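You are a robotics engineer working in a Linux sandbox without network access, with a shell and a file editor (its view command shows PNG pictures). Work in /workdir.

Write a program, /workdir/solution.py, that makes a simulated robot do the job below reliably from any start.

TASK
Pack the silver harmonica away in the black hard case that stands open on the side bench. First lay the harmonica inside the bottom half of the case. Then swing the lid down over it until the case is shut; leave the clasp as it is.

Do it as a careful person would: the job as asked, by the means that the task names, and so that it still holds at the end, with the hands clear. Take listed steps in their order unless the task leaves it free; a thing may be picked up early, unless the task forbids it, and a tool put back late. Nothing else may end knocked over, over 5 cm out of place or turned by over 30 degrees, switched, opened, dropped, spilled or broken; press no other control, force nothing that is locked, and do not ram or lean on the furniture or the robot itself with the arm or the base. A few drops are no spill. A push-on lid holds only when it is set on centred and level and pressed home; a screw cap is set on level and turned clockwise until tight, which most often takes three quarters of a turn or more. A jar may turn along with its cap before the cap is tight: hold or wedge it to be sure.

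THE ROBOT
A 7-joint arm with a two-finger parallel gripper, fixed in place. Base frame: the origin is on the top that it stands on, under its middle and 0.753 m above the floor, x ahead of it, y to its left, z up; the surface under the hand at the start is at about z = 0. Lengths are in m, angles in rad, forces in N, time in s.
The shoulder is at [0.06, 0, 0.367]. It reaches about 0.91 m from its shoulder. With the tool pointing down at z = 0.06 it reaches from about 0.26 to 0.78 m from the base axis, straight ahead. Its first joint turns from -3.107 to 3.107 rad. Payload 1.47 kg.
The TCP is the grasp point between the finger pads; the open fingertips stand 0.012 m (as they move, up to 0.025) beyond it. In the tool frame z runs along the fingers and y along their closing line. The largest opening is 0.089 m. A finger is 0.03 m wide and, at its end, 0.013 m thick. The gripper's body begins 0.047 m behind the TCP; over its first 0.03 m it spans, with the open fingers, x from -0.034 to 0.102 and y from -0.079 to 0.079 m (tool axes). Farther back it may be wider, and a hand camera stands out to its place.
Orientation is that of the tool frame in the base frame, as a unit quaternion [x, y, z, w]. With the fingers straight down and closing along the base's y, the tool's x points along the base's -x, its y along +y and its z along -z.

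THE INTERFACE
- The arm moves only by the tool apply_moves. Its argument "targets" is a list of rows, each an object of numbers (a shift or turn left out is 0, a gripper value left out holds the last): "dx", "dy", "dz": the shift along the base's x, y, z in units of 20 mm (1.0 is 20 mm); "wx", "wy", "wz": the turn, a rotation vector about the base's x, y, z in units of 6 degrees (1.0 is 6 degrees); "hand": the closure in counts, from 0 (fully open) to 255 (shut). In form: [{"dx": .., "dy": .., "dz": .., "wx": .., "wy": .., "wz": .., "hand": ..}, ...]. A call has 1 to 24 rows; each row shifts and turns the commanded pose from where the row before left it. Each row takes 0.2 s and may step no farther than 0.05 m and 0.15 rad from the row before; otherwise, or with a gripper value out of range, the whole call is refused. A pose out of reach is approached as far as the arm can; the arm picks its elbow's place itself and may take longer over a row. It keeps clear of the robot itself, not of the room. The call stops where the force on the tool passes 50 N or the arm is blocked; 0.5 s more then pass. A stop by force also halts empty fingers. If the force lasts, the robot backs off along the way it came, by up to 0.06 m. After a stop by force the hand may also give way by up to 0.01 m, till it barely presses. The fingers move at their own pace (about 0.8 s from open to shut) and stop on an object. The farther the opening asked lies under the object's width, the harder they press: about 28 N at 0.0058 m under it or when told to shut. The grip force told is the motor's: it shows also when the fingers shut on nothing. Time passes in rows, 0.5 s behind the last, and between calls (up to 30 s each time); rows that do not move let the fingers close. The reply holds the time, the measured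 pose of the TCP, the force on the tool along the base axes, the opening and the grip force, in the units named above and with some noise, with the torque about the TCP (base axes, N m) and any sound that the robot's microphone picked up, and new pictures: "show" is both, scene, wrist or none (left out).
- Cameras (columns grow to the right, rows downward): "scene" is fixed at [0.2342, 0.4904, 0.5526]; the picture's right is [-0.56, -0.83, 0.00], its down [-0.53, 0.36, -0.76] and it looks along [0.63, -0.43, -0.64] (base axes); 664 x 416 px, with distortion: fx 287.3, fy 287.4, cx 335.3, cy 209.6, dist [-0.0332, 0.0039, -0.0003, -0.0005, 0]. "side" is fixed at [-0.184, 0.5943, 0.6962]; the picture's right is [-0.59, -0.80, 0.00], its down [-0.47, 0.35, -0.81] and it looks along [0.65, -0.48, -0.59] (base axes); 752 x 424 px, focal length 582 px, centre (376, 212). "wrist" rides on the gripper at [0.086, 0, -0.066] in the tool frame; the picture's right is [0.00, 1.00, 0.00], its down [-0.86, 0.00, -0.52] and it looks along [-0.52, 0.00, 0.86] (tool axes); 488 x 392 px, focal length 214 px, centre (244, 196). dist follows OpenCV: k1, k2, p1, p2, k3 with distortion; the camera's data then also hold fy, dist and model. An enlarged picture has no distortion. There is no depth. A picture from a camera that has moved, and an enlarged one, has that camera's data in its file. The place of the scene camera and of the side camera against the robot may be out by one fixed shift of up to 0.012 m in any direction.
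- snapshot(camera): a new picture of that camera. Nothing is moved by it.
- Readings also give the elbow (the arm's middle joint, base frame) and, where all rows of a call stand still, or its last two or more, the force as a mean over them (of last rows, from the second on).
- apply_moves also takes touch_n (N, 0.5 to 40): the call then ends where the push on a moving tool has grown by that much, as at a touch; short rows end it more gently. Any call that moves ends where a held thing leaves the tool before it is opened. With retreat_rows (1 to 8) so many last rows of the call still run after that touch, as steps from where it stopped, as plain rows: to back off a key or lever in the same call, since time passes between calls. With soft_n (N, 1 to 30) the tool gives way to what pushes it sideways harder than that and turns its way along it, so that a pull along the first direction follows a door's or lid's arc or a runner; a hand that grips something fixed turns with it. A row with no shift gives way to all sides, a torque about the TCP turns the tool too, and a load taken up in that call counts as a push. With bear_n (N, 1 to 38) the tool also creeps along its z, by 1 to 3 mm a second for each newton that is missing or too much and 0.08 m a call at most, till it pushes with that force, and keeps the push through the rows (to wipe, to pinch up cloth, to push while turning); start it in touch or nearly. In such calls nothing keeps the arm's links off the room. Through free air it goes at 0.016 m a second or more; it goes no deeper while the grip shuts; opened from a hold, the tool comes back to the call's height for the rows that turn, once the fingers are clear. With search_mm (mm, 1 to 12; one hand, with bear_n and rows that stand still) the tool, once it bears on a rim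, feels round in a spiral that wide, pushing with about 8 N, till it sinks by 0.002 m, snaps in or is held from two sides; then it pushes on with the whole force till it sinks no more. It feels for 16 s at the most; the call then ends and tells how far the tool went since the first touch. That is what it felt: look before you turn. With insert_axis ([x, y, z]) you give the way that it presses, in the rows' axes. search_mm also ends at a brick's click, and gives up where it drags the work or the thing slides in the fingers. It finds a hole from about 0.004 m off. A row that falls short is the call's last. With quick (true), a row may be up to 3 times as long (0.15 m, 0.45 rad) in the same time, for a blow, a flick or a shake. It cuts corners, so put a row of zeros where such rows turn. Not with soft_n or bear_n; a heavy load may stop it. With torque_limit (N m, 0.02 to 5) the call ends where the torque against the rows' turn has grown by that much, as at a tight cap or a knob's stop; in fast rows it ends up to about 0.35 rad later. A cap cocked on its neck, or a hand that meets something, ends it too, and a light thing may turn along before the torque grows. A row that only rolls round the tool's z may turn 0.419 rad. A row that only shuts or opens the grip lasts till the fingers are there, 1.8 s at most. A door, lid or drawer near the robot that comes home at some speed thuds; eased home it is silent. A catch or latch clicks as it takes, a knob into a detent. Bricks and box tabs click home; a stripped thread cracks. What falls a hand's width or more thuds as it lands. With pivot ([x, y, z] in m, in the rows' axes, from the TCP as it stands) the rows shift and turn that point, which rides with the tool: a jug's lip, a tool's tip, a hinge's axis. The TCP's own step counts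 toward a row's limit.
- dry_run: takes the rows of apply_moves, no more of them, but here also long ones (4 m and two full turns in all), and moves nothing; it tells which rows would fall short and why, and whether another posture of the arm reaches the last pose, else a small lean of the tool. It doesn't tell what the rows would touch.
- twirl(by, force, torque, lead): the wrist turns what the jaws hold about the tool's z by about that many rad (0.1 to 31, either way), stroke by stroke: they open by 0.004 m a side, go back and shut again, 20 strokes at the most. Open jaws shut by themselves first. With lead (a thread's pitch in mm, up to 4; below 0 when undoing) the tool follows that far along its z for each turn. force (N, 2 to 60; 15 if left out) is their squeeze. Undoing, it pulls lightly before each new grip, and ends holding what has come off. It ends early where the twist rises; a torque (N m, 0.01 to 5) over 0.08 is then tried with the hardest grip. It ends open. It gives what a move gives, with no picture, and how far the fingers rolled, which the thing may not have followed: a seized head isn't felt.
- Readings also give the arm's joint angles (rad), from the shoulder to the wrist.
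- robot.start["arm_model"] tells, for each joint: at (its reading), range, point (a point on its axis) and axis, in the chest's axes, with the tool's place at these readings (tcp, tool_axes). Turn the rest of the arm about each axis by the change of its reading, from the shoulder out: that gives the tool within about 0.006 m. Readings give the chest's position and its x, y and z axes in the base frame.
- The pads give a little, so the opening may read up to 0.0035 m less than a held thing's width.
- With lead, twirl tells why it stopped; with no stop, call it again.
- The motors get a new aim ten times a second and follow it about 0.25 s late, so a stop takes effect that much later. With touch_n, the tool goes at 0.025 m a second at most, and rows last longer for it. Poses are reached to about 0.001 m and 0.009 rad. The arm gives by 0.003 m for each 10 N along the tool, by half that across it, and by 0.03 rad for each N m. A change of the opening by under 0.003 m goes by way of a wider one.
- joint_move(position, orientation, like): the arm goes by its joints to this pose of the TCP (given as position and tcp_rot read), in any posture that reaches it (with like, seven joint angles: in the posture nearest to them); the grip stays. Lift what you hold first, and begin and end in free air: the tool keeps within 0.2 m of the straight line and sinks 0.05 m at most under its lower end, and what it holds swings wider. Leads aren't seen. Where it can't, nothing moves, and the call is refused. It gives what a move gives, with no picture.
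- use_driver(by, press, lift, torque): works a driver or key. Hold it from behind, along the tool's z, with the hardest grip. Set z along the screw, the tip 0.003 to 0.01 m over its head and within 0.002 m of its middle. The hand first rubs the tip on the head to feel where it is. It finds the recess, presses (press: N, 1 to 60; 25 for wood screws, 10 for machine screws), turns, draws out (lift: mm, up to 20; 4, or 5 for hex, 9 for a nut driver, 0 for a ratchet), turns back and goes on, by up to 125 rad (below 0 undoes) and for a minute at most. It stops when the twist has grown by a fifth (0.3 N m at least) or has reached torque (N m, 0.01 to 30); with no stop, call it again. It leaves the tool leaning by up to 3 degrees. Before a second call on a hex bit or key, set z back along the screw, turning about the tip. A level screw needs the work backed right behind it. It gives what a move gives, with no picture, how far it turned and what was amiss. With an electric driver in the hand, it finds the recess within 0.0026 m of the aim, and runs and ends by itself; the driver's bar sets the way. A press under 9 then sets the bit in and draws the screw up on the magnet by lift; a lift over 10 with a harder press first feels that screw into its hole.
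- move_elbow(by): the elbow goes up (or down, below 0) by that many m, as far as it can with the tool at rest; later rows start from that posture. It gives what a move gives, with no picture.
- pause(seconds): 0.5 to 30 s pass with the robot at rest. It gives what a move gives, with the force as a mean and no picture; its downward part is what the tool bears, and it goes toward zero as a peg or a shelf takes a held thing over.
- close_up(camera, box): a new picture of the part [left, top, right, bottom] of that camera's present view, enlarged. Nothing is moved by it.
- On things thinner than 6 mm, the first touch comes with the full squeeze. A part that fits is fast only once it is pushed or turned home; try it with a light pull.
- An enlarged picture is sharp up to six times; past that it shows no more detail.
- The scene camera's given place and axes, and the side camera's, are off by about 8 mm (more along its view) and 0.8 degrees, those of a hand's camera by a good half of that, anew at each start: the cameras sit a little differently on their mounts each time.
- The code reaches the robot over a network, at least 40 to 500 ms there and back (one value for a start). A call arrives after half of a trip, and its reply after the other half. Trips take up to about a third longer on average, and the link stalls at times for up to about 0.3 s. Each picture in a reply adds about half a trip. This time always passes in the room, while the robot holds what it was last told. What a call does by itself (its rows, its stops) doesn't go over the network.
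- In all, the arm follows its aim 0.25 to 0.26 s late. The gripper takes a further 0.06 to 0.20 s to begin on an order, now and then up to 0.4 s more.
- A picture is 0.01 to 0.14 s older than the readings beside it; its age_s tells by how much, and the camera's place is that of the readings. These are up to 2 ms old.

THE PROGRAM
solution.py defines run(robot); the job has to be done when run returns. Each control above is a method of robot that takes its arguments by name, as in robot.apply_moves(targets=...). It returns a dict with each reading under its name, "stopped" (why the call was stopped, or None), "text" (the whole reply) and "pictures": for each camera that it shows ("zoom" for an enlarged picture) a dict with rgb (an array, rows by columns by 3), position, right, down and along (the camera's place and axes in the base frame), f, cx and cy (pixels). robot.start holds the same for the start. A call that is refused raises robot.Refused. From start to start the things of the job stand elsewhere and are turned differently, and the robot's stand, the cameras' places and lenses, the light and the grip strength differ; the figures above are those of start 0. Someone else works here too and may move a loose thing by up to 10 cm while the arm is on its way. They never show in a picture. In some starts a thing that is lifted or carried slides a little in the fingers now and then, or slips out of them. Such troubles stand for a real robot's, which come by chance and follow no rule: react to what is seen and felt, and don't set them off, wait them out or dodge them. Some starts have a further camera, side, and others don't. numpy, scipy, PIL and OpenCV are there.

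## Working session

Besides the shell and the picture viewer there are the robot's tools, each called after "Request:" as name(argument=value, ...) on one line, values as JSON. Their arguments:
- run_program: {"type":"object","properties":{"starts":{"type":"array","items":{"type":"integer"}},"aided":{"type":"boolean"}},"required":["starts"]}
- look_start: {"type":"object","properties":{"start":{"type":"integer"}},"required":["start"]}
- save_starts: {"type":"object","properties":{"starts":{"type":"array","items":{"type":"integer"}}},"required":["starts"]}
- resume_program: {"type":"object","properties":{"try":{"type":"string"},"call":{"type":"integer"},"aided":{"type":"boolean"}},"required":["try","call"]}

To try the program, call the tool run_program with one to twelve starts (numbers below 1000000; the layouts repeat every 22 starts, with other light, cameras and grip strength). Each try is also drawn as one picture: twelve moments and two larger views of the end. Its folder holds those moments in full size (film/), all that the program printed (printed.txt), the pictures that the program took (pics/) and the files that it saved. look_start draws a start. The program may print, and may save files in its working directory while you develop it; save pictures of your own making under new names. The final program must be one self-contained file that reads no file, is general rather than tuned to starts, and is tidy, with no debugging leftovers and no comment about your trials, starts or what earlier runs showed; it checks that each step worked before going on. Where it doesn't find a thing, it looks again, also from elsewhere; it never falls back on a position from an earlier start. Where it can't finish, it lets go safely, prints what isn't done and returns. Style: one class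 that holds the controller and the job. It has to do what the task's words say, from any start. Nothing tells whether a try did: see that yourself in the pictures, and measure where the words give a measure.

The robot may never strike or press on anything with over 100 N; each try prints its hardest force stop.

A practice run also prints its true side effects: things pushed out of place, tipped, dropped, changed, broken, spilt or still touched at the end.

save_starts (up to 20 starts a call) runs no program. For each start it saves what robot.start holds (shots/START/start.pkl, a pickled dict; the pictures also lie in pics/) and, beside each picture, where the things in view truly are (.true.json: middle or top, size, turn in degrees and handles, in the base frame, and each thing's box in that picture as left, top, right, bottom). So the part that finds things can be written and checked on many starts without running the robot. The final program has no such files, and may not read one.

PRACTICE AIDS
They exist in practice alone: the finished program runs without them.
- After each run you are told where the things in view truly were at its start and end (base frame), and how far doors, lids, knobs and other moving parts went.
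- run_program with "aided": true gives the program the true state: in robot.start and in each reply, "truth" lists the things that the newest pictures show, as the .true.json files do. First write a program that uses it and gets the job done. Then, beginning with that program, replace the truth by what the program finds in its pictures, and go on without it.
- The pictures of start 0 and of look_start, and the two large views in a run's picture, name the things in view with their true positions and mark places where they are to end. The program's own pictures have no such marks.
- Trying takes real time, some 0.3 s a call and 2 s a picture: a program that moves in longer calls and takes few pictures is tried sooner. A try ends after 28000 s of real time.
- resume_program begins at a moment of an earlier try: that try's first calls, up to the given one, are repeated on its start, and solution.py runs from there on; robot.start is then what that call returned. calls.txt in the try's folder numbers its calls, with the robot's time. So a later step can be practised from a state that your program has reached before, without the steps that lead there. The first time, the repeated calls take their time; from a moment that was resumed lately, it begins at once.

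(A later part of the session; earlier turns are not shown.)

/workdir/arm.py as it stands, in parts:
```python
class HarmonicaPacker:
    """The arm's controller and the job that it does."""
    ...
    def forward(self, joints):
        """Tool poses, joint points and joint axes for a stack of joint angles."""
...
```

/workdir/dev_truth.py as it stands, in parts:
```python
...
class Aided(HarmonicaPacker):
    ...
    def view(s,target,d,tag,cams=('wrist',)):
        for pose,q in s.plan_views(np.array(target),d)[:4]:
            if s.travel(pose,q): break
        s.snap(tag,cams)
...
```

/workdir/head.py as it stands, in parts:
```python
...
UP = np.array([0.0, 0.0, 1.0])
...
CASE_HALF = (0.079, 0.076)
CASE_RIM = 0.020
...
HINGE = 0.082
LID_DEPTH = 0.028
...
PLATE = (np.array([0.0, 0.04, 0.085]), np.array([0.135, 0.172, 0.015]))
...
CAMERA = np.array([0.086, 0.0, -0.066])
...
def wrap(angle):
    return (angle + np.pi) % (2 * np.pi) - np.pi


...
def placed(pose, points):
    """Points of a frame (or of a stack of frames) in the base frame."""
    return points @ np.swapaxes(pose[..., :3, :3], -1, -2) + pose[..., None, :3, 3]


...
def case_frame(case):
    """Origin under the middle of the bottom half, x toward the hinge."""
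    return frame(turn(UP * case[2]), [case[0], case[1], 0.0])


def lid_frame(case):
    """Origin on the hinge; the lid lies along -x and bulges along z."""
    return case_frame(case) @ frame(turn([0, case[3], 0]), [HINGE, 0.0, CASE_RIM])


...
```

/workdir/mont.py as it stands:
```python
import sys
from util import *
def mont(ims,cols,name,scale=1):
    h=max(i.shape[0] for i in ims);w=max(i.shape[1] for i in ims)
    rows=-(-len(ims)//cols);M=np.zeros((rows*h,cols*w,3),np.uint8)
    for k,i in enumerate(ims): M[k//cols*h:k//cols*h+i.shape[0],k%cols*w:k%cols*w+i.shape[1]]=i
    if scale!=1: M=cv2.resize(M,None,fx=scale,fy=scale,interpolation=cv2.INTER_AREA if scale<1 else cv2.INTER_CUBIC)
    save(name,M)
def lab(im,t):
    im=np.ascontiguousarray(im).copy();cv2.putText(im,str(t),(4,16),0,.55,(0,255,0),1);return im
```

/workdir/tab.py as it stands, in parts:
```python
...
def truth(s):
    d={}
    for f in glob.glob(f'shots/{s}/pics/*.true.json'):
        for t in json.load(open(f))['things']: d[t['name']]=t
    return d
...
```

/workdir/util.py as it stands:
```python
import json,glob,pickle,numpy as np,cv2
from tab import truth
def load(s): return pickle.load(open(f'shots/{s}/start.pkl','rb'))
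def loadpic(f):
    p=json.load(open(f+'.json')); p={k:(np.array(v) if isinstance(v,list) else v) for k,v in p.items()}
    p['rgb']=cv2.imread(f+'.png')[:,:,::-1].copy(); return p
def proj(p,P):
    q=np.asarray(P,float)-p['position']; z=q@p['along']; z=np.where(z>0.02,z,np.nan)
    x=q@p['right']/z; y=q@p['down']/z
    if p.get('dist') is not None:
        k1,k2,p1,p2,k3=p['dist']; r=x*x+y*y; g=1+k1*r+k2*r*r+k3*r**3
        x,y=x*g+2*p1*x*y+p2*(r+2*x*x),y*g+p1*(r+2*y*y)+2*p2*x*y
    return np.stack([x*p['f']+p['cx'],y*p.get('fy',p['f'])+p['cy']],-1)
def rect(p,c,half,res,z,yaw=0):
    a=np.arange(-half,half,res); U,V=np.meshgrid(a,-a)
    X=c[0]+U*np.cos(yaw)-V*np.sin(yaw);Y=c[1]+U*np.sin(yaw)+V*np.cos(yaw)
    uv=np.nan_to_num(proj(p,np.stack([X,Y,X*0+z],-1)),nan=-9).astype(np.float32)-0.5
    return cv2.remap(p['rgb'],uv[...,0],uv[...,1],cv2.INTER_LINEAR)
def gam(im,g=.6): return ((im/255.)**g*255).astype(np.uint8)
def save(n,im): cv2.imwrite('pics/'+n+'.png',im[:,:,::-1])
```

View /workdir/pics/m1.png

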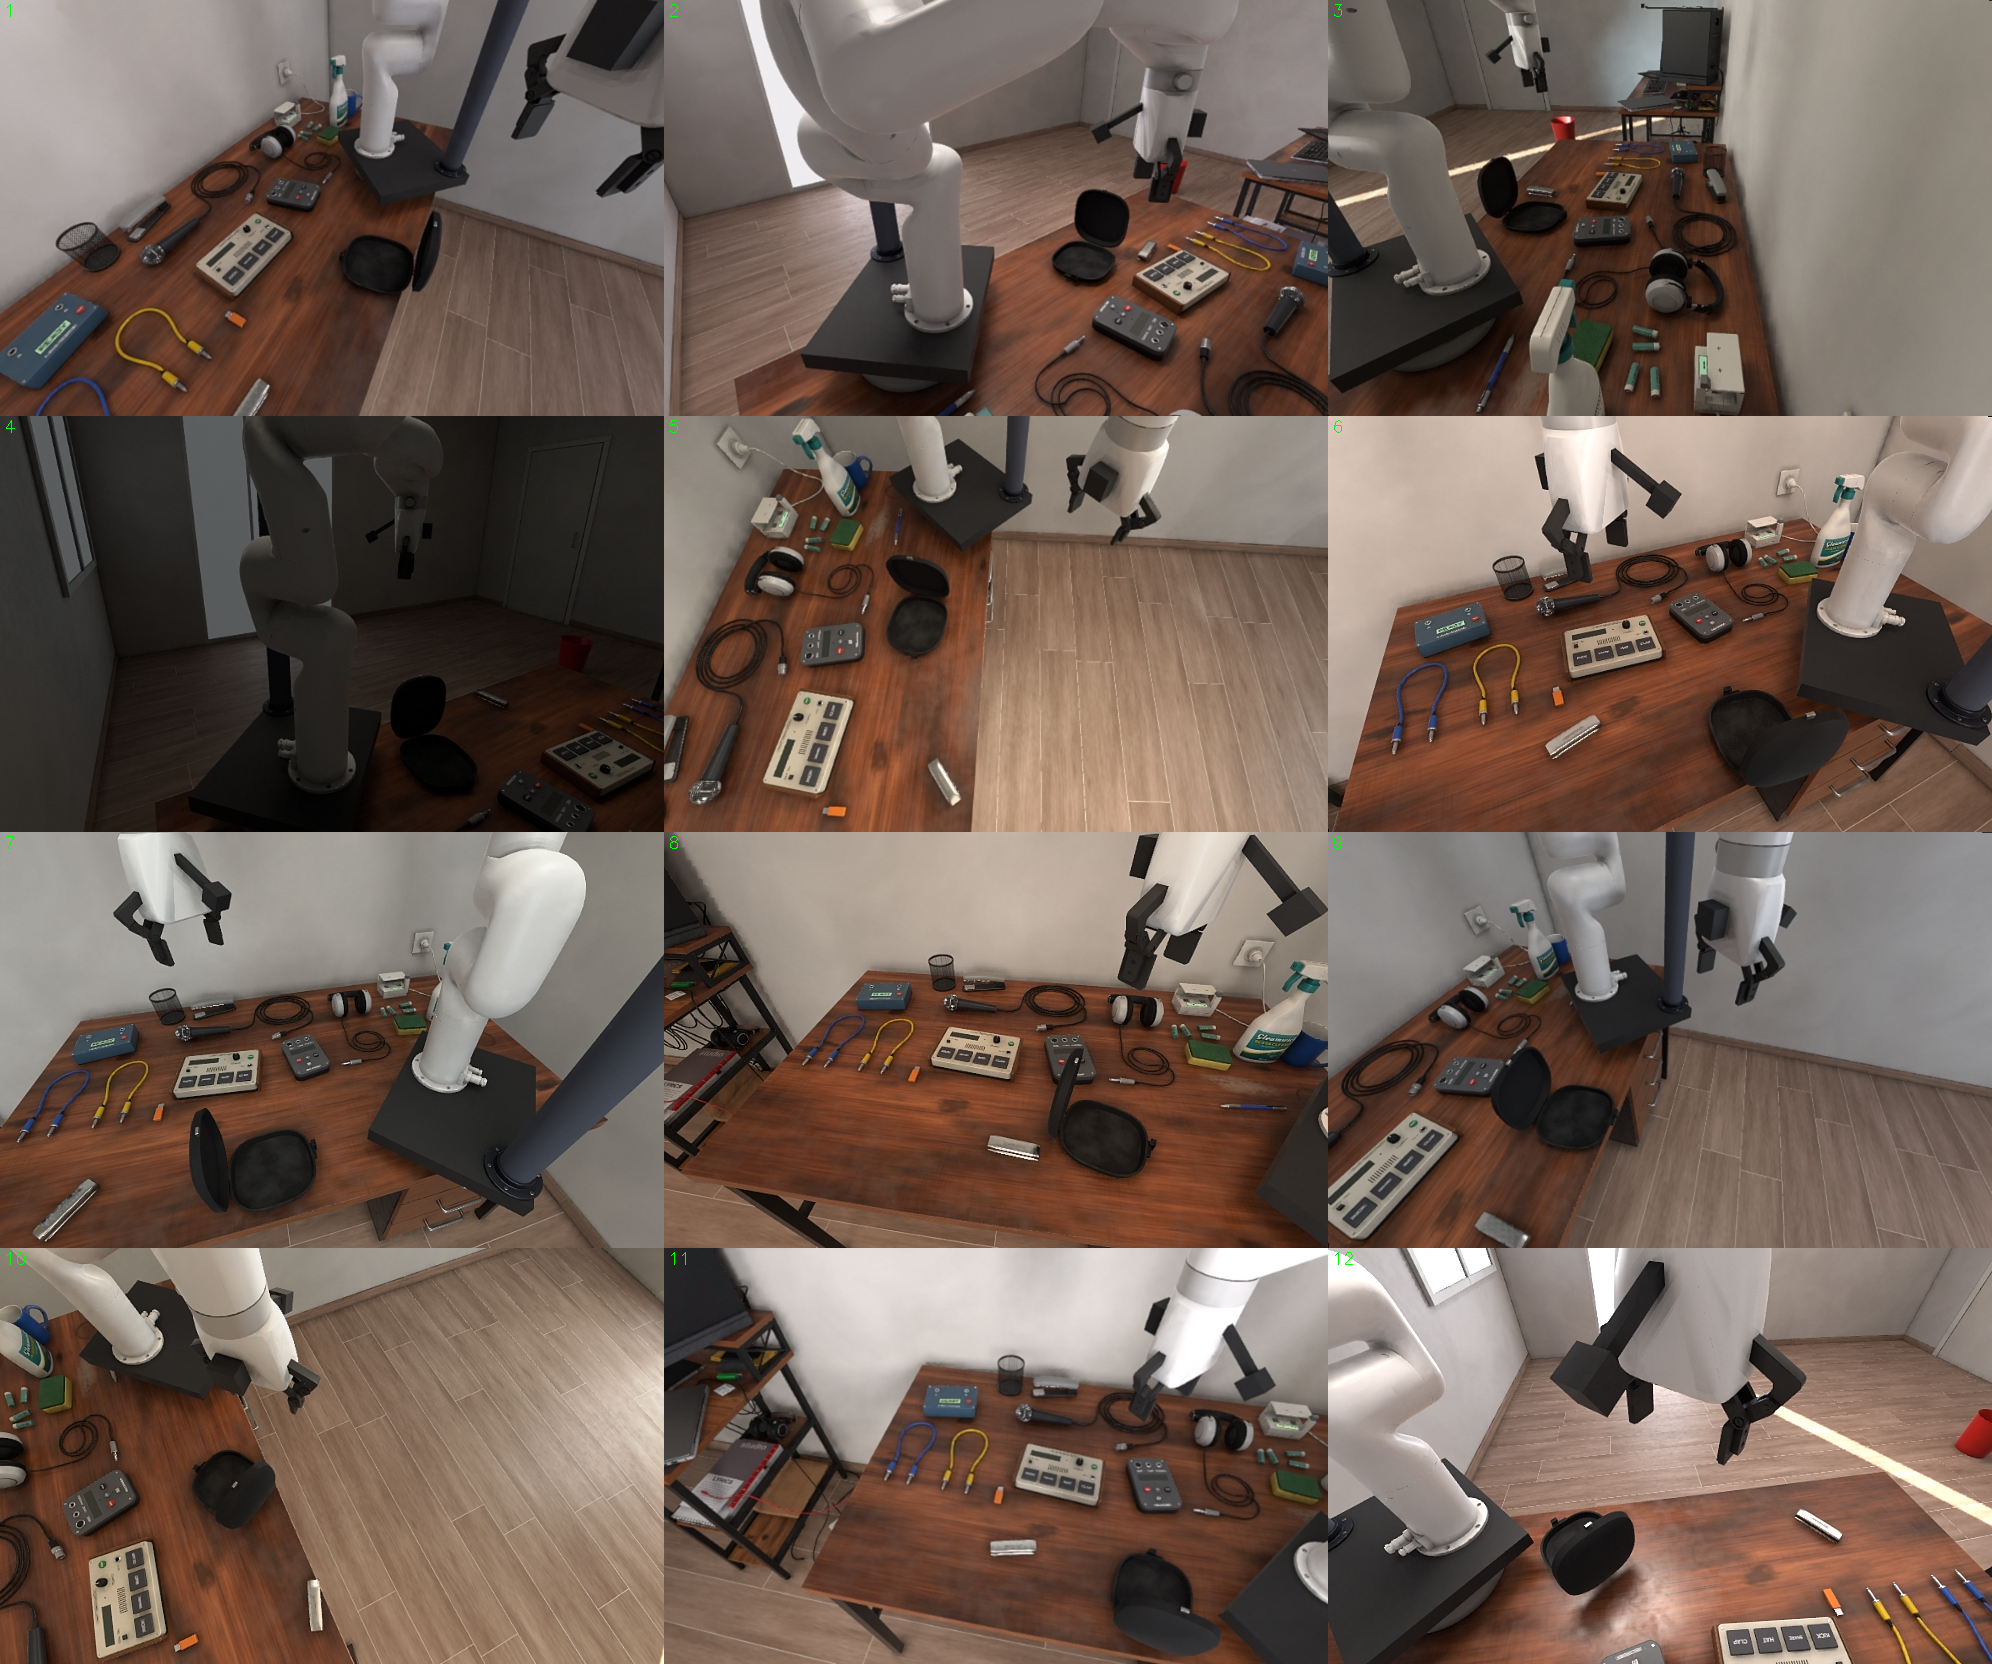

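```bash
cd /workdir && cat > data.py <<'E'
from mont import *
import os,re
def tcase(T):
    h=lambda a:np.array([np.cos(a),np.sin(a),0])
    c=np.array(T['hard case']['centre']);l=T['hard case lid'];p=np.array(l['pivot']);yaw=np.radians(T['hard case']['yaw']+90)
    m=(p+c+0.0865*h(yaw))/2-.082*h(yaw)
    return np.array([m[0],m[1],yaw,np.radians(l['now'])])
def tharm(T):
    h=T['harmonica'];side=h['tilt']>45
    return np.array([*h['centre'][:2],np.radians(h['yaw']),.021 if side else .028,.028 if side else .021,max(0,h['foot_top_z'][0])])
def entries(d):
    L=pickle.load(open(d+'/log.pkl','rb'))
    F=sorted(glob.glob(d+'/pics/*.png'));F=[f[:-4] for f in F]
    k=3 if os.path.exists(d+'/pics/000_side.png') else 2
    out=[]
    for e in L:
        for c in e['pictures']:
            if e['call']=='start': f=d+'/pics/000_'+c
            else:
                f=F[k];k+=1
                assert f.endswith(c),(f,c)
            out.append(dict(e,cam=c,file=f,run=d))
    return out
RUNS=sorted(glob.glob('runs/006_*'))+['runs/005_start0','runs/005_start16']
E
python3 -c "
from data import *
ims=[]
for d in RUNS:
    E=entries(d)
    for t in('survey',):
        e=[e for e in E if e['tag']==t and e['cam']=='wrist'][0]
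        ims.append(lab(loadpic(e['file'])['rgb'],d[5:]+' '+t))
mont(ims[:12],4,'m1')
ims=[]
for d in RUNS[:4]:
    E=entries(d)
    for e in [e for e in E if e['tag'] in('case','harm','watch') and e['cam']=='wrist'][:4]:
        ims.append(lab(loadpic(e['file'])['rgb'],d[5:]+' '+e['tag']))
mont(ims,4,'m2')
"
```

```text
(no output)
```

View /workdir/pics/m1.png

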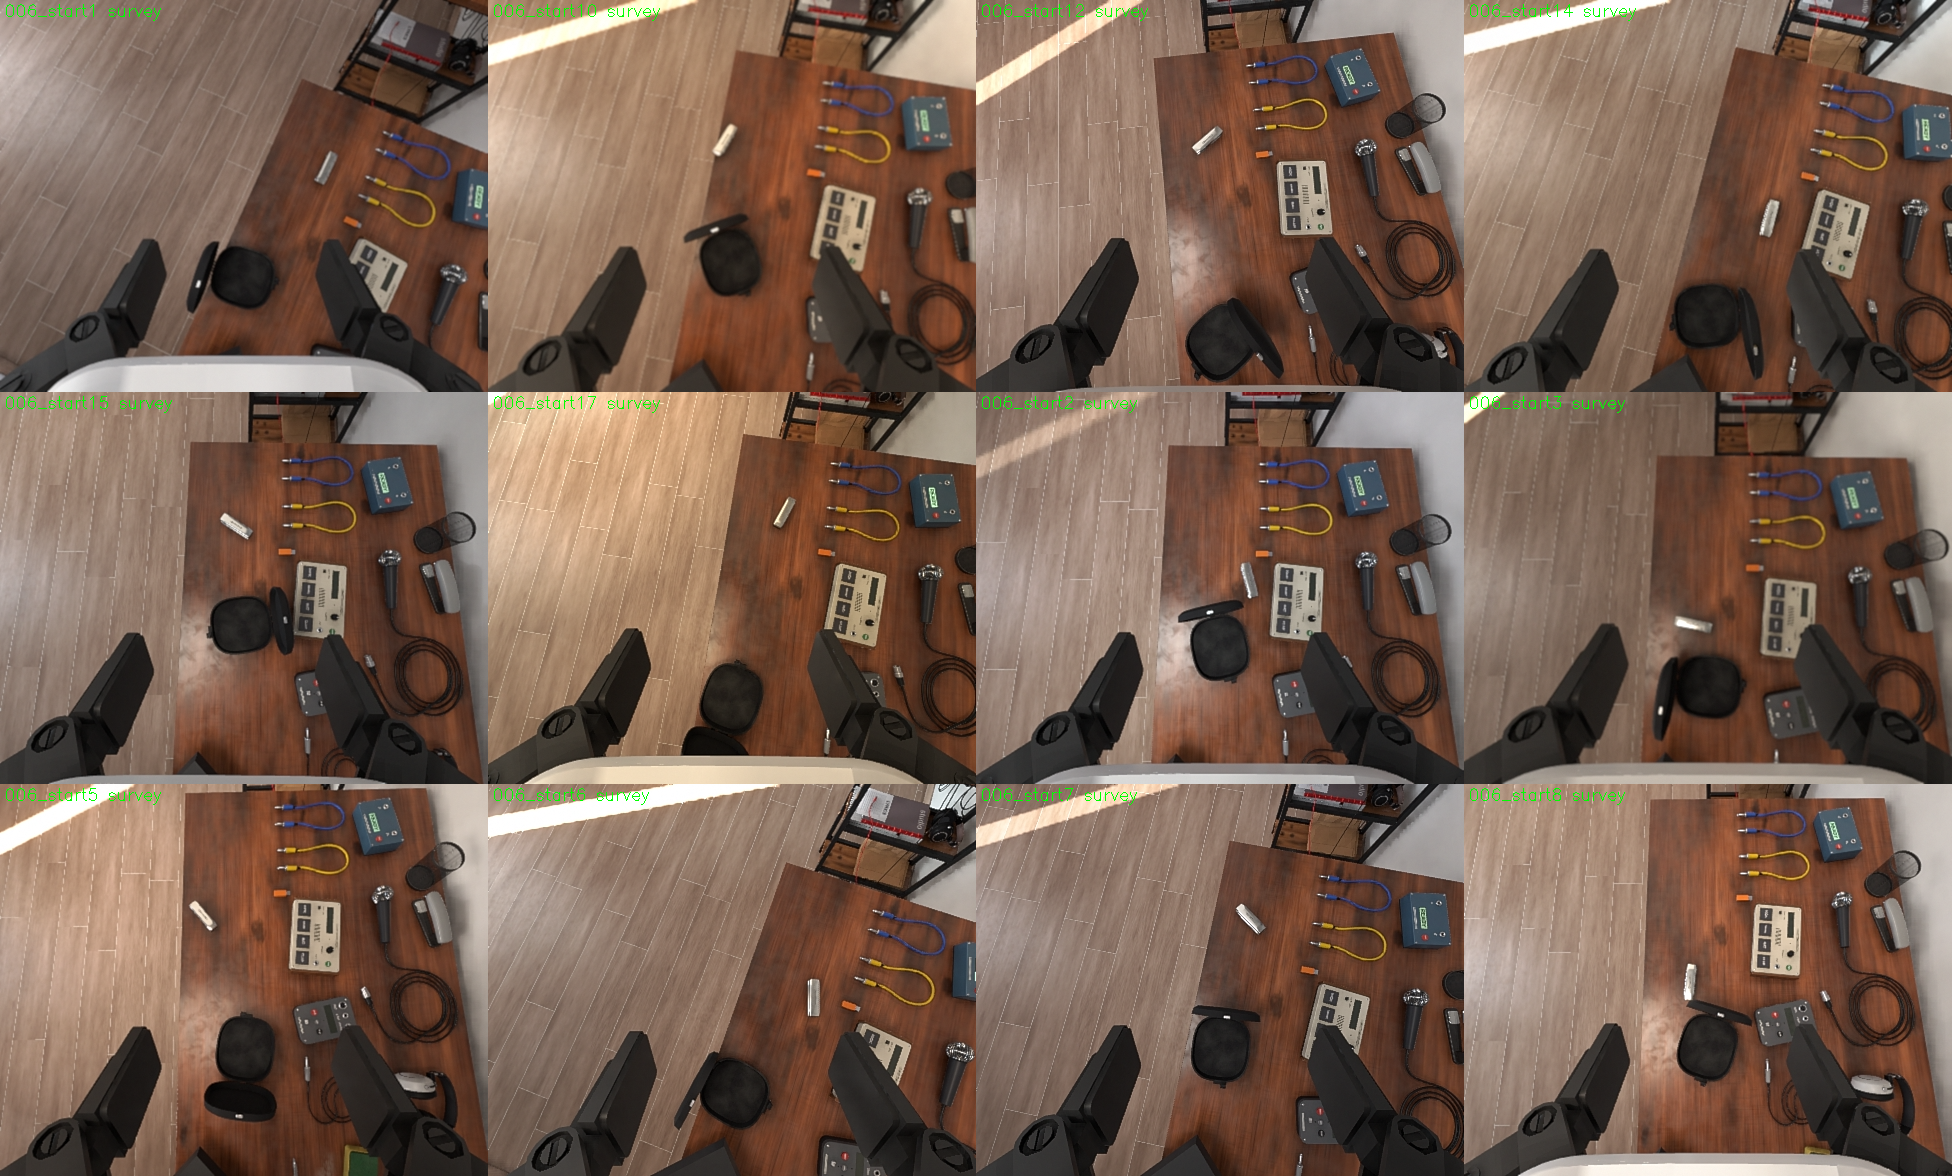

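View /workdir/pics/m2.png

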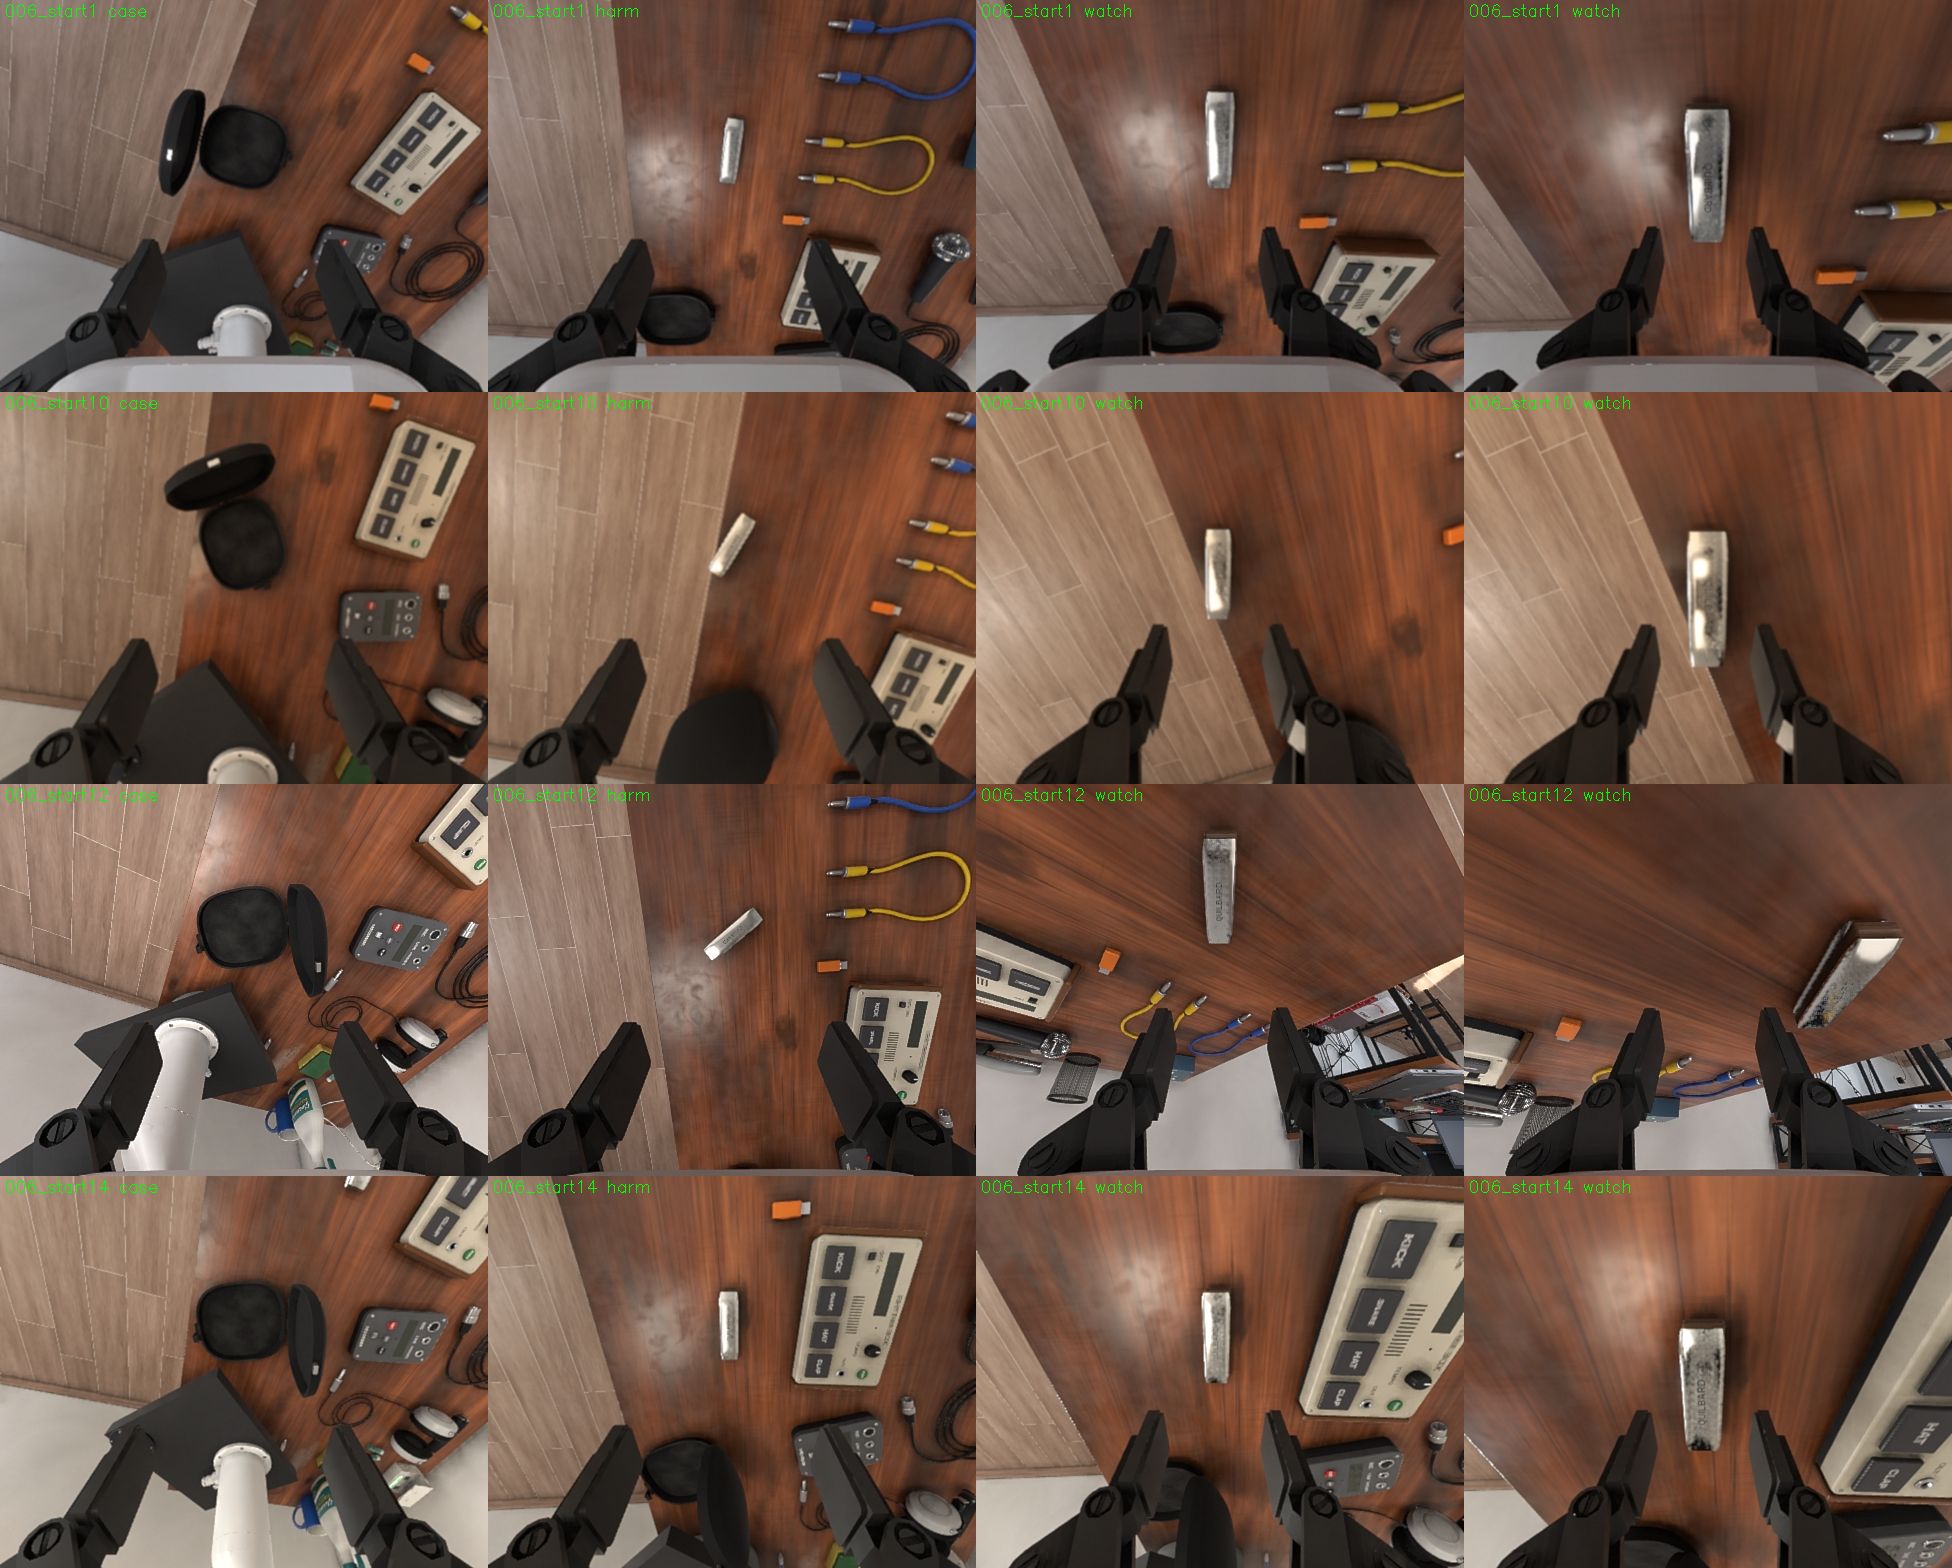

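```bash
cd /workdir && cat > eye.py <<'E'
def project(picture, points):
    """Pixels (column, row) of points in the base frame; far outside the picture for points behind the camera."""
    rays = (points - picture["position"]) @ np.array([picture["right"], picture["down"], picture["along"]]).T
    x, y = np.moveaxis(rays[..., :2] / np.maximum(rays[..., 2:], 0.005), -1, 0)
    if picture.get("dist") is not None:
        k1, k2, p1, p2, k3 = picture["dist"]
        square = np.minimum(x * x + y * y, 4.0)
        gain = 1 + square * (k1 + square * (k2 + square * k3))
        x, y = x * gain + 2 * p1 * x * y + p2 * (square + 2 * x * x), y * gain + 2 * p2 * x * y + p1 * (square + 2 * y * y)
    pixels = np.stack([x * picture["f"] + picture["cx"], y * picture.get("fy", picture["f"]) + picture["cy"]], -1)
    return np.clip(pixels - 0.5, -3000, 3000).astype(np.float32)


def sample(picture, layer, points):
    """A layer of a picture at a table of points; zero outside the picture."""
    return cv2.remap(layer, project(picture, points), None, cv2.INTER_LINEAR)


def paint(canvas, pixels, value):
    """Fill the convex hull of the pixels."""
    cv2.fillConvexPoly(canvas, np.round(16 * cv2.convexHull(pixels)).astype(np.int32), value, shift=4)


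def bench_colour(rgb):
    """The colour of the wooden bench, which is the largest strongly coloured thing in view."""
    pixels = cv2.blur(rgb.astype(np.float32), (5, 5))[::3, ::3].reshape(-1, 3) + 1
    warmth = pixels[:, 0] / (pixels[:, 1] + 2)
    return np.median(pixels[warmth >= min(1.4, np.quantile(warmth, 0.95))], axis=0)


def read_picture(picture, hidden):
    """Add the layers that the finders work on; hidden lists clouds of points whose hulls block the view."""
    clear = np.ones(picture["rgb"].shape[:2], np.float32)
    for cloud in hidden:
        if ((cloud - picture["position"]) @ picture["along"]).max() > 0.01:
            paint(clear, project(picture, cloud), 0.0)
    bench = bench_colour(picture["rgb"])
    red, green, blue = np.moveaxis(cv2.GaussianBlur(picture["rgb"].astype(np.float32), (0, 0), 0.6), -1, 0)
    glow = np.maximum(3 * red - 2 * green, green) / (3 * bench[0] - 2 * bench[1])
    return dict(picture, clear=clear, black=clear * np.clip((0.32 - glow) / 0.12, -1, 1).astype(np.float32))


def shell(rings):
    """Points on a half of the case, from (scale, height) of its rings."""
    around = heading_table(np.linspace(0, 2 * np.pi, 28, endpoint=False))
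    outline = np.sign(around) * np.abs(around) ** (2 / 3) * CASE_HALF
    return np.vstack([np.c_[scale * outline, np.full(len(outline), height)] for scale, height in rings])


def heading_table(a):
    return np.c_[np.cos(a), np.sin(a)]


TRAY = shell([(0.9, 0.002), (1.0, 0.012), (1.0, CASE_RIM)])
LID = shell([(1.0, 0.0), (0.98, 0.012), (0.8, 0.022), (0.35, LID_DEPTH)]) - [HINGE, 0, 0]


def case_match(view, case, margin=0.0):
    """How well the case's outline covers black, from -1 to 1; black in a margin round it counts against it."""
    halves = [project(view, placed(case_frame(case), TRAY)), project(view, placed(lid_frame(case), LID))]
    distance = (np.r_[case[:2], 0.05] - view["position"]) @ view["along"]
    if distance < 0.05:
        return 0.0
    scale = view["f"] / distance
    reach = int(margin * scale)
    pixels = np.vstack(halves)
    low = np.maximum(pixels.min(0).astype(int) - reach - 1, 0)
    black = view["black"][low[1]:max(int(pixels[:, 1].max()) + reach + 2, 0), low[0]:max(int(pixels[:, 0].max()) + reach + 2, 0)]
    if not black.size:
        return 0.0
    inside = np.zeros(black.shape, np.uint8)
    for half in halves:
        paint(inside, half - low.astype(np.float32), 1)
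    total = black[inside > 0].sum()
    if reach:
        band = cv2.dilate(inside, np.ones((2 * reach + 1,) * 2, np.uint8)) > inside
        total -= np.maximum(black[band], 0).sum()
    return total / (0.03 * scale ** 2)
E
cat > t1.py <<'E'
exec(open('head.py').read());exec(open('eye.py').read());exec(open('arm.py').read())
from data import *
class R: pass
def packer(s):
    r=R();r.start=load(s);return HarmonicaPacker(r)
ims=[]
for s in [1,3,4,9,12,6]:
    st=load(s)
    for c in('scene','side','wrist'):
        v=read_picture(st['pictures'][c],[])
        print(s,c,bench_colour(v['rgb']),v.get('model'))
        ims.append(lab(np.repeat(((v['black']+1)*127).astype(np.uint8)[...,None],3,2),s))
mont(ims,3,'m1',.7)
print({(c,p.get('model'),p['rgb'].shape) for s in range(40) for c,p in load(s)['pictures'].items()})
E
python3 t1.py
```

```text
1 scene [87.3  52.16 38.24] radial
1 side [92.04 57.   42.36] None
1 wrist [96.24 59.64 43.28] None
3 scene [70.6  42.68 29.04] radial
3 side [73.76 43.24 29.24] None
3 wrist [87.68 53.76 37.08] None
4 scene [33.36 18.24 10.76] radial
4 side [98.76 57.76 38.32] None
4 wrist [99.64 61.36 43.6 ] None
9 scene [84.68 52.52 38.56] radial
9 side [96.52 60.84 44.76] None
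9 wrist [97.24 60.88 43.84] None
12 scene [141.72  92.76  73.72] radial
12 side [91.84 56.64 40.2 ] None
12 wrist [111.2       68.619995  49.56    ] None
6 scene [102.08  60.08  42.22] radial
6 side [106.4   63.08  43.8 ] None
6 wrist [101.6   62.72  42.84] None
{('side', None, (424, 752, 3)), ('scene', 'radial', (416, 664, 3)), ('wrist', None, (392, 488, 3))}
```

View /workdir/pics/m1.png

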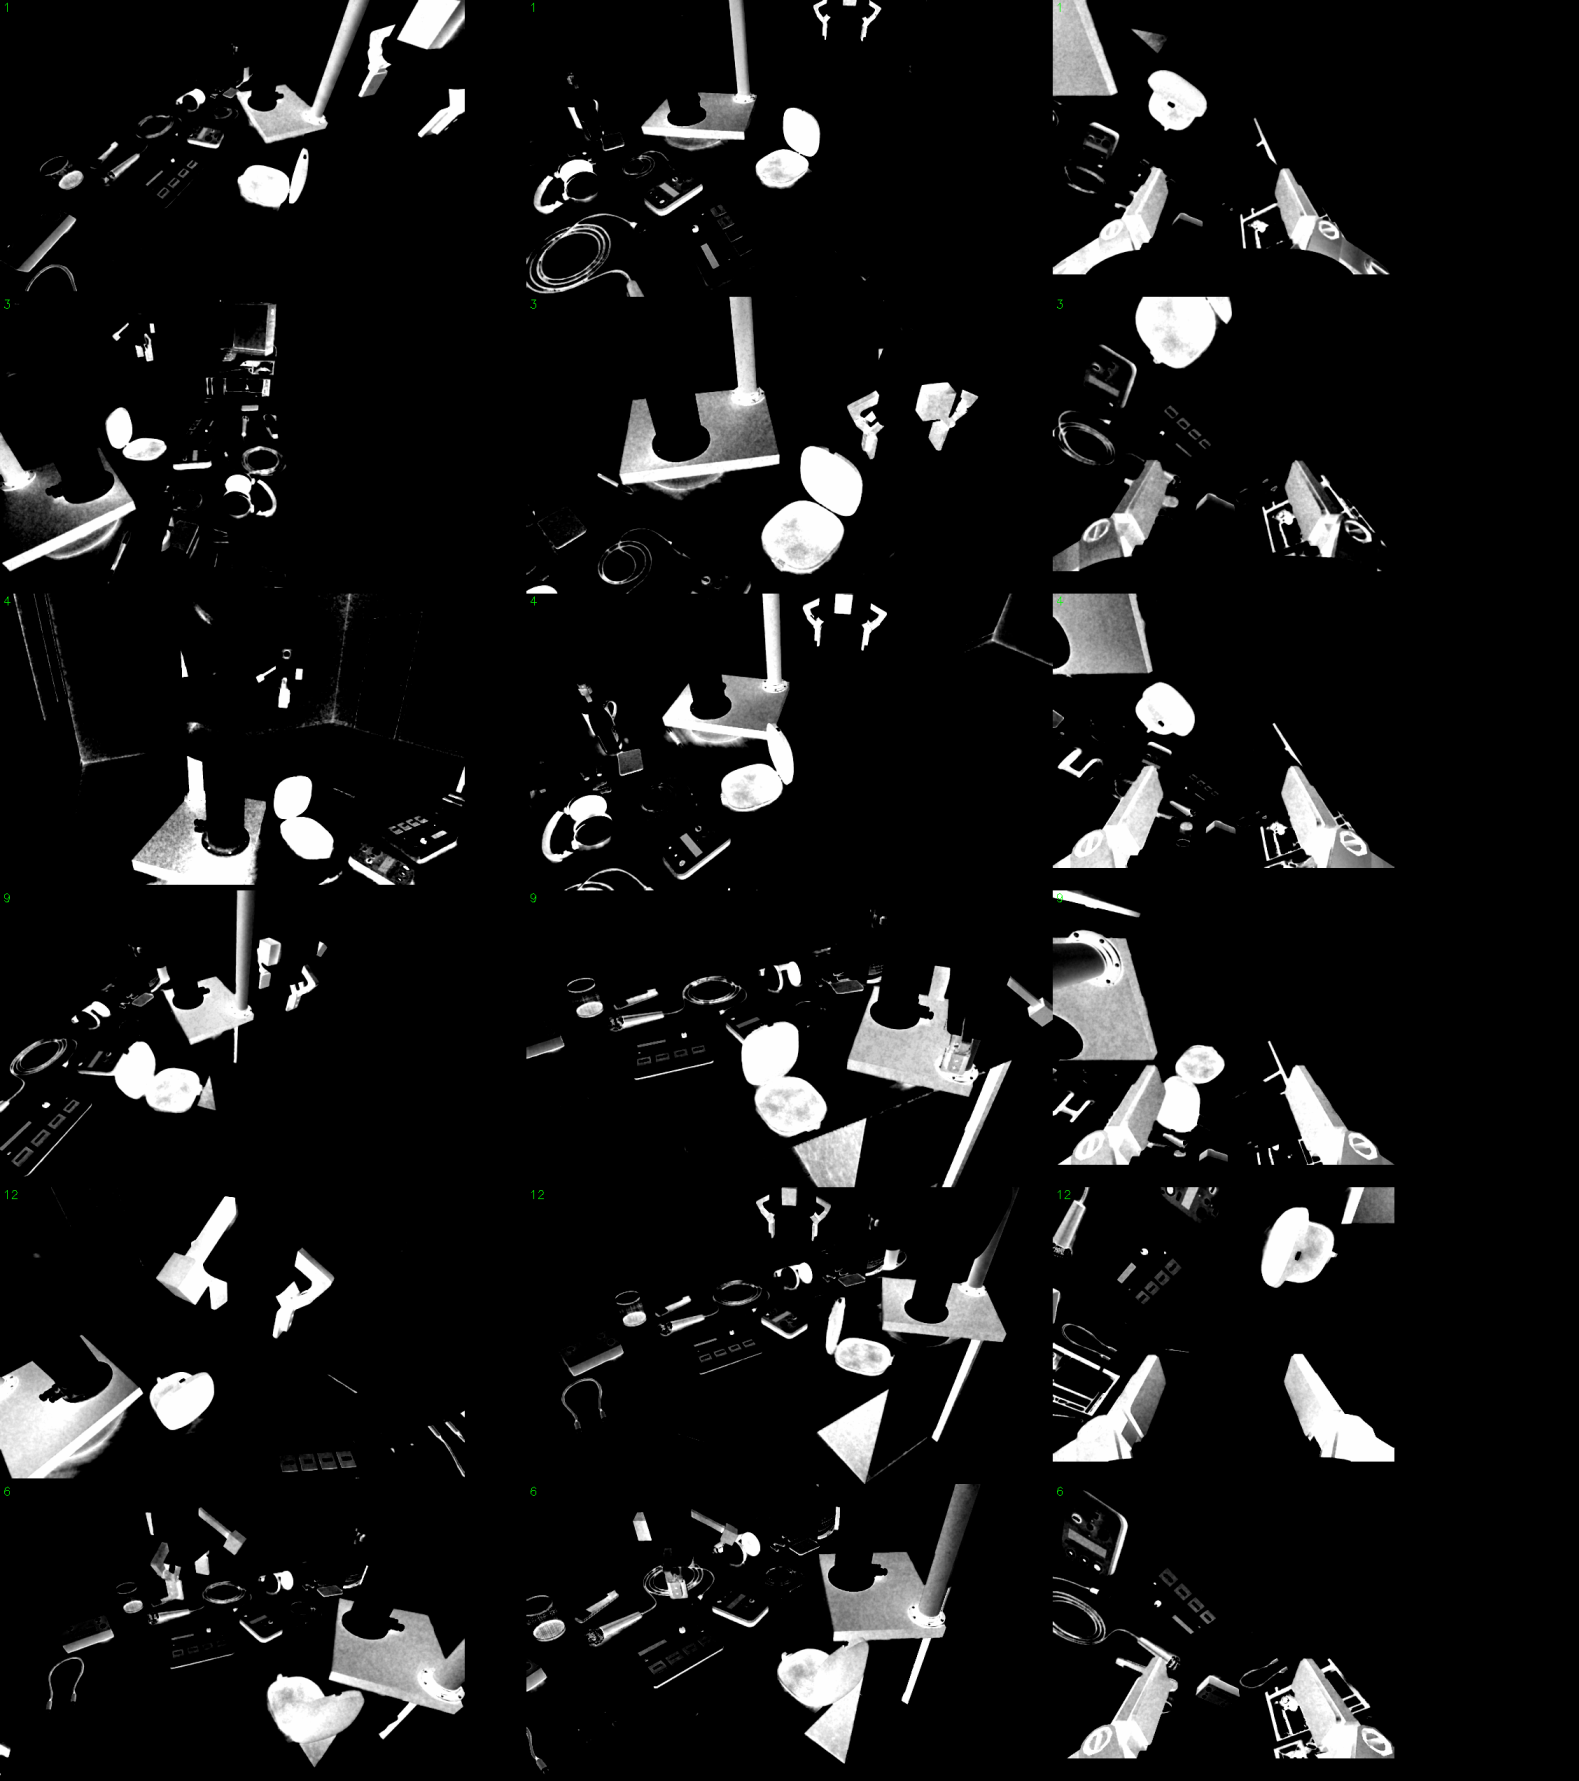

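```bash
cd /workdir && python3 - <<'E'
s=open('eye.py').read()
s=s.replace('''        if ((cloud - picture["position"]) @ picture["along"]).max() > 0.01:
            paint(clear, project(picture, cloud), 0.0)
''','''        ahead = cloud[(cloud - picture["position"]) @ picture["along"] > 0.02]
        if len(ahead):
            paint(clear, project(picture, ahead), 0.0)
''')
s+='''

def block(*sides):
    """The points of a lattice, from its values along x, y and z."""
    return np.array(list(itertools.product(*sides)))


def polish(score, start, steps):
    """Climb to the nearest peak of a score; the values with a step of zero stay as they are."""
    free = np.eye(len(start))[np.flatnonzero(steps)] * steps
    simplex = np.vstack([np.zeros(len(free)), np.eye(len(free))])
    best = optimize.minimize(lambda change: -score(start + change @ free), simplex[0], method="Nelder-Mead",
                             options={"initial_simplex": simplex - 0.25, "xatol": 0.03, "fatol": 1.0})
    return start + best.x @ free, -best.fun


def fit_case(views, case, steps=(0.01, 0.01, 0.12, 0.0), margin=0.0):
    return polish(lambda trial: sum(case_match(view, trial, margin) for view in views), case, steps)


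def search_case(views, spots, lid):
    """The case that best explains the black in the views, among those that stand near one of the spots."""
    disc = spots[:, None] + block((-0.04, 0, 0.04), (-0.04, 0, 0.04), (CASE_RIM,))
    blackness = sum(sample(view, view["black"], disc).mean(1) for view in views)
    trials = [np.array([*spots[index, :2], yaw, lid])
              for index in np.argsort(-blackness)[:40] for yaw in np.radians(range(0, 360, 20))]
    scores = [sum(case_match(view, trial, 0.015) for view in views) for trial in trials]
    fits = [fit_case(views, trials[index], margin=0.015) for index in np.argsort(scores)[-3:]]
    return max(fits, key=lambda fit: fit[1])
'''
open('eye.py','w').write(s)
E
cat > see.py <<'E'
    # ---- Seeing ----

    def blockers(self):
        """The robot as clouds of points, each of which is convex."""
        joints = self.forward(self.joints[None])[1][0]
        wrist, palm, mount, lens = placed(self.tool, np.array([-0.2 * UP, -0.1 * UP, [0.03, 0, -0.11], CAMERA]))
        limbs = [(self.shoulder - 0.26 * UP, self.shoulder, 0.06), (joints[1], joints[3], 0.07),
                 (joints[3], joints[5], 0.07), (joints[5], wrist, 0.06), (wrist, palm, 0.05), (mount, lens, 0.018),
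                 (POST, POST + UP, 0.035)]
        ball = block(*[(-1, -0.4, 0.4, 1)] * 3)
        ball /= np.linalg.norm(ball, axis=1, keepdims=True)
        clouds = [np.vstack(np.linspace(a, b, 8)[:, None] + radius * ball) for a, b, radius in limbs]
        half = self.state["grip_width"] / 2
        hand = [block(np.linspace(-0.055, 0.036, 8), (-0.06, 0.06), (-0.12, -0.044))]
        for side in (-1, 1):
            finger = block((-0.019, 0.019), side * (half + np.array([-0.005, 0.02])), (-0.03, 0.028 - 0.25 * half))
            hand += [finger, np.vstack([finger[::2], block((-0.022, 0.022), (side * 0.02, side * 0.09), (-0.07,))])]
        plate = PLATE[0] + (PLATE[1] + 0.004) * block(*[(-1, 0, 1)] * 3)
        return clouds + [placed(self.tool, part) for part in hand] + [plate]
E
cat > t1.py <<'E'
exec(open('head.py').read());POST=np.array([-.1,.175,.1]);exec(open('eye.py').read());exec(open('arm.py').read()+'\n'+open('see.py').read())
from data import *
import time
class R: pass
def packer(s,state=None):
    r=R();r.start=load(s);P=HarmonicaPacker(r)
    if state: P.state=state
    return P
def eview(e):
    s=int(e['run'].split('start')[1]);r=R();r.start=load(s if s<40 else 0);P=HarmonicaPacker(r);P.state=e['state']
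    return read_picture(loadpic(e['file']),P.blockers())
def draw(v,case=None,col=(0,255,0),im=None,k=1):
    if im is None:
        im=gam(v['rgb']).copy();im[...,2]=np.where(v['clear']>0,im[...,2],200)
        im=cv2.resize(im,None,fx=k,fy=k,interpolation=cv2.INTER_CUBIC)
    if case is not None:
        for h in(placed(case_frame(case),TRAY),placed(lid_frame(case),LID)):
            cv2.polylines(im,[np.round((cv2.convexHull(project(v,h))+.5)*k-.5).astype(np.int32)],True,col,1)
    return im
def cerr(c,t): return np.r_[(c[:2]-t[:2])*1000,np.degrees(wrap(c[2:]-t[2:]))].round(1)
E
cat > t2.py <<'E'
exec(open('t1.py').read())
spots=block(np.arange(-.7,.75,.02),np.arange(-.74,.75,.02),(0,));r=np.linalg.norm(spots,axis=1);spots=spots[(r>.18)&(r<.75)]
ims=[]
for s in range(40):
    P=packer(s);B=P.blockers();V={c:read_picture(p,B) for c,p in P.state['pictures'].items()}
    t=tcase(truth(s));t0=time.time()
    c,sc=search_case(list(V.values()),spots,np.pi/2);t1=time.time()
    c2,sc2=search_case([V['scene'],V['wrist']],spots,np.pi/2)
    print(s,cerr(c,t)[:3],'%.2f'%sc,cerr(c2,t)[:3],'%.2f'%sc2,'%.1fs'%(t1-t0))
    if s in(1,4,9,12): ims+=[draw(V[k],c) for k in('scene','side','wrist')]
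mont(ims,3,'m1',.8)
E
python3 t2.py
```

```text
0 [ 7.5 -0.7  1.8] 2.30 [7.  0.5 0.9] 1.58 2.9s
1 [-0.1  4.2  4. ] 1.83 [-0.9  8.4  0.3] 1.21 3.0s
2 [-1.3 -4.4  0.9] 2.26 [ 0.2 -1.6  1.9] 1.67 2.8s
3 [-1.8  0.1  1.9] 2.26 [0.  2.6 3.9] 1.39 3.4s
4 [ 1.6 -7.  -0.1] 1.88 [-8.7 -7.2 -3.6] 1.27 2.6s
5 [-0.2 -2.5 -1.8] 1.54 [ 3.5 -4.3 -3.7] 0.85 3.1s
6 [ 3.5 -4.5 -1.2] 1.10 [ 3.3 -1.2  0.8] 0.68 3.0s
7 [ 4.8 -3.1  2.1] 1.75 [ 9.1 -4.8  2.5] 1.17 3.1s
8 [ 2.1 -6.2  1.1] 2.04 [ 1. -8.  1.] 1.22 3.2s
9 [ 8.9 -9.6  1.6] 2.70 [ 9.5 -7.5  1. ] 1.86 3.1s
10 [ 0.2 -4.5  1.1] 1.90 [ 2.6 -5.1  2.3] 1.19 3.0s
11 [ 6.3 -3.   2.9] 1.24 [ 6.   4.1 -2.6] 0.75 3.1s
12 [-3.5  1.6  1.5] 1.91 [-0.6  0.6 -1. ] 1.40 3.0s
13 [1.  7.1 2.2] 2.11 [1.9 5.8 3.6] 1.30 3.7s
14 [ 1.  -3.4  1.8] 1.98 [ 2.7 -1.   0.2] 1.47 3.0s
15 [-3.6  2.4 -2.1] 2.55 [-4.7  1.3 -1.7] 1.89 3.2s
16 [ 0.5 -3.5 -1.1] 1.85 [ 1.6 -4.8 -0.4] 1.26 3.0s
17 [-4.   1.5 -2.1] 1.35 [-5.4  1.6 -6.1] 0.67 3.0s
18 [-1.9 -0.9 -2.5] 2.00 [-2.4 -3.6 -4. ] 1.21 3.0s
19 [ 5.7 -4.5 -0.7] 1.27 [15.4  7.  -8. ] 0.66 2.7s
20 [ 2.6 -1.3  0.7] 1.96 [3.3 2.5 1.2] 1.13 3.4s
21 [ -9.6 -11.   -1.1] 1.22 [-12.1 -11.2   0.1] 0.64 3.3s
22 [-1.2 -1.7  2.7] 1.96 [ 1.5 -3.4  2.3] 1.48 3.4s
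23 [3.7 4.5 2.5] 1.60 [5.3 6.9 8.6] 1.11 3.2s
24 [ 0.8 -3.5  1. ] 2.43 [-2.8 -0.9 -1.5] 1.74 3.7s
25 [ 4.9 -7.7 -1.6] 2.15 [  8.  -12.5   1.6] 1.42 3.4s
26 [ 5.3 -7.1  0.8] 1.84 [ 4.3 -7.5  0. ] 1.30 3.2s
27 [ 8.8 -6.4 -2.1] 1.62 [ 7.1 -3.3 -1.4] 0.91 3.6s
28 [ 2.4 -3.2 -0.1] 2.04 [ 13.6 -11.3   1.1] 1.28 4.1s
29 [-2.  -3.8  4.7] 1.84 [-12.1 -16.4  -0.4] 1.20 2.9s
30 [-8.8 -8.5 -0.4] 1.79 [-10.5 -16.7   9.4] 1.26 3.1s
31 [ 4.1 -5.3  0.5] 2.10 [ 2.9 -0.5 -0.4] 1.33 3.1s
32 [0.1 1.3 0.8] 2.23 [-0.9  0.2  0.3] 1.79 2.9s
33 [ 0.9 -8.   0.2] 1.85 [ 0.6 -6.1  0.6] 1.18 3.7s
34 [-9.3  0.6  4.2] 1.83 [-0.8  3.9  1.2] 1.25 3.2s
35 [-0.3 -0.9  1.9] 2.17 [ 3.5 -5.9  1.4] 1.56 3.3s
36 [-0.6 -1.2  0.5] 2.19 [-3.2 -1.   1.5] 1.52 3.2s
37 [ 2.3 -2.4 -0.9] 2.36 [ 1.6 -2.2 -1.2] 1.50 3.2s
38 [-0.7 -0.2  0.1] 1.50 [ 0.9  4.1 -1.2] 0.95 2.8s
39 [-1.3 -5.1 -0.5] 1.70 [-0.3 -2.2  0.2] 1.33 3.5s
```

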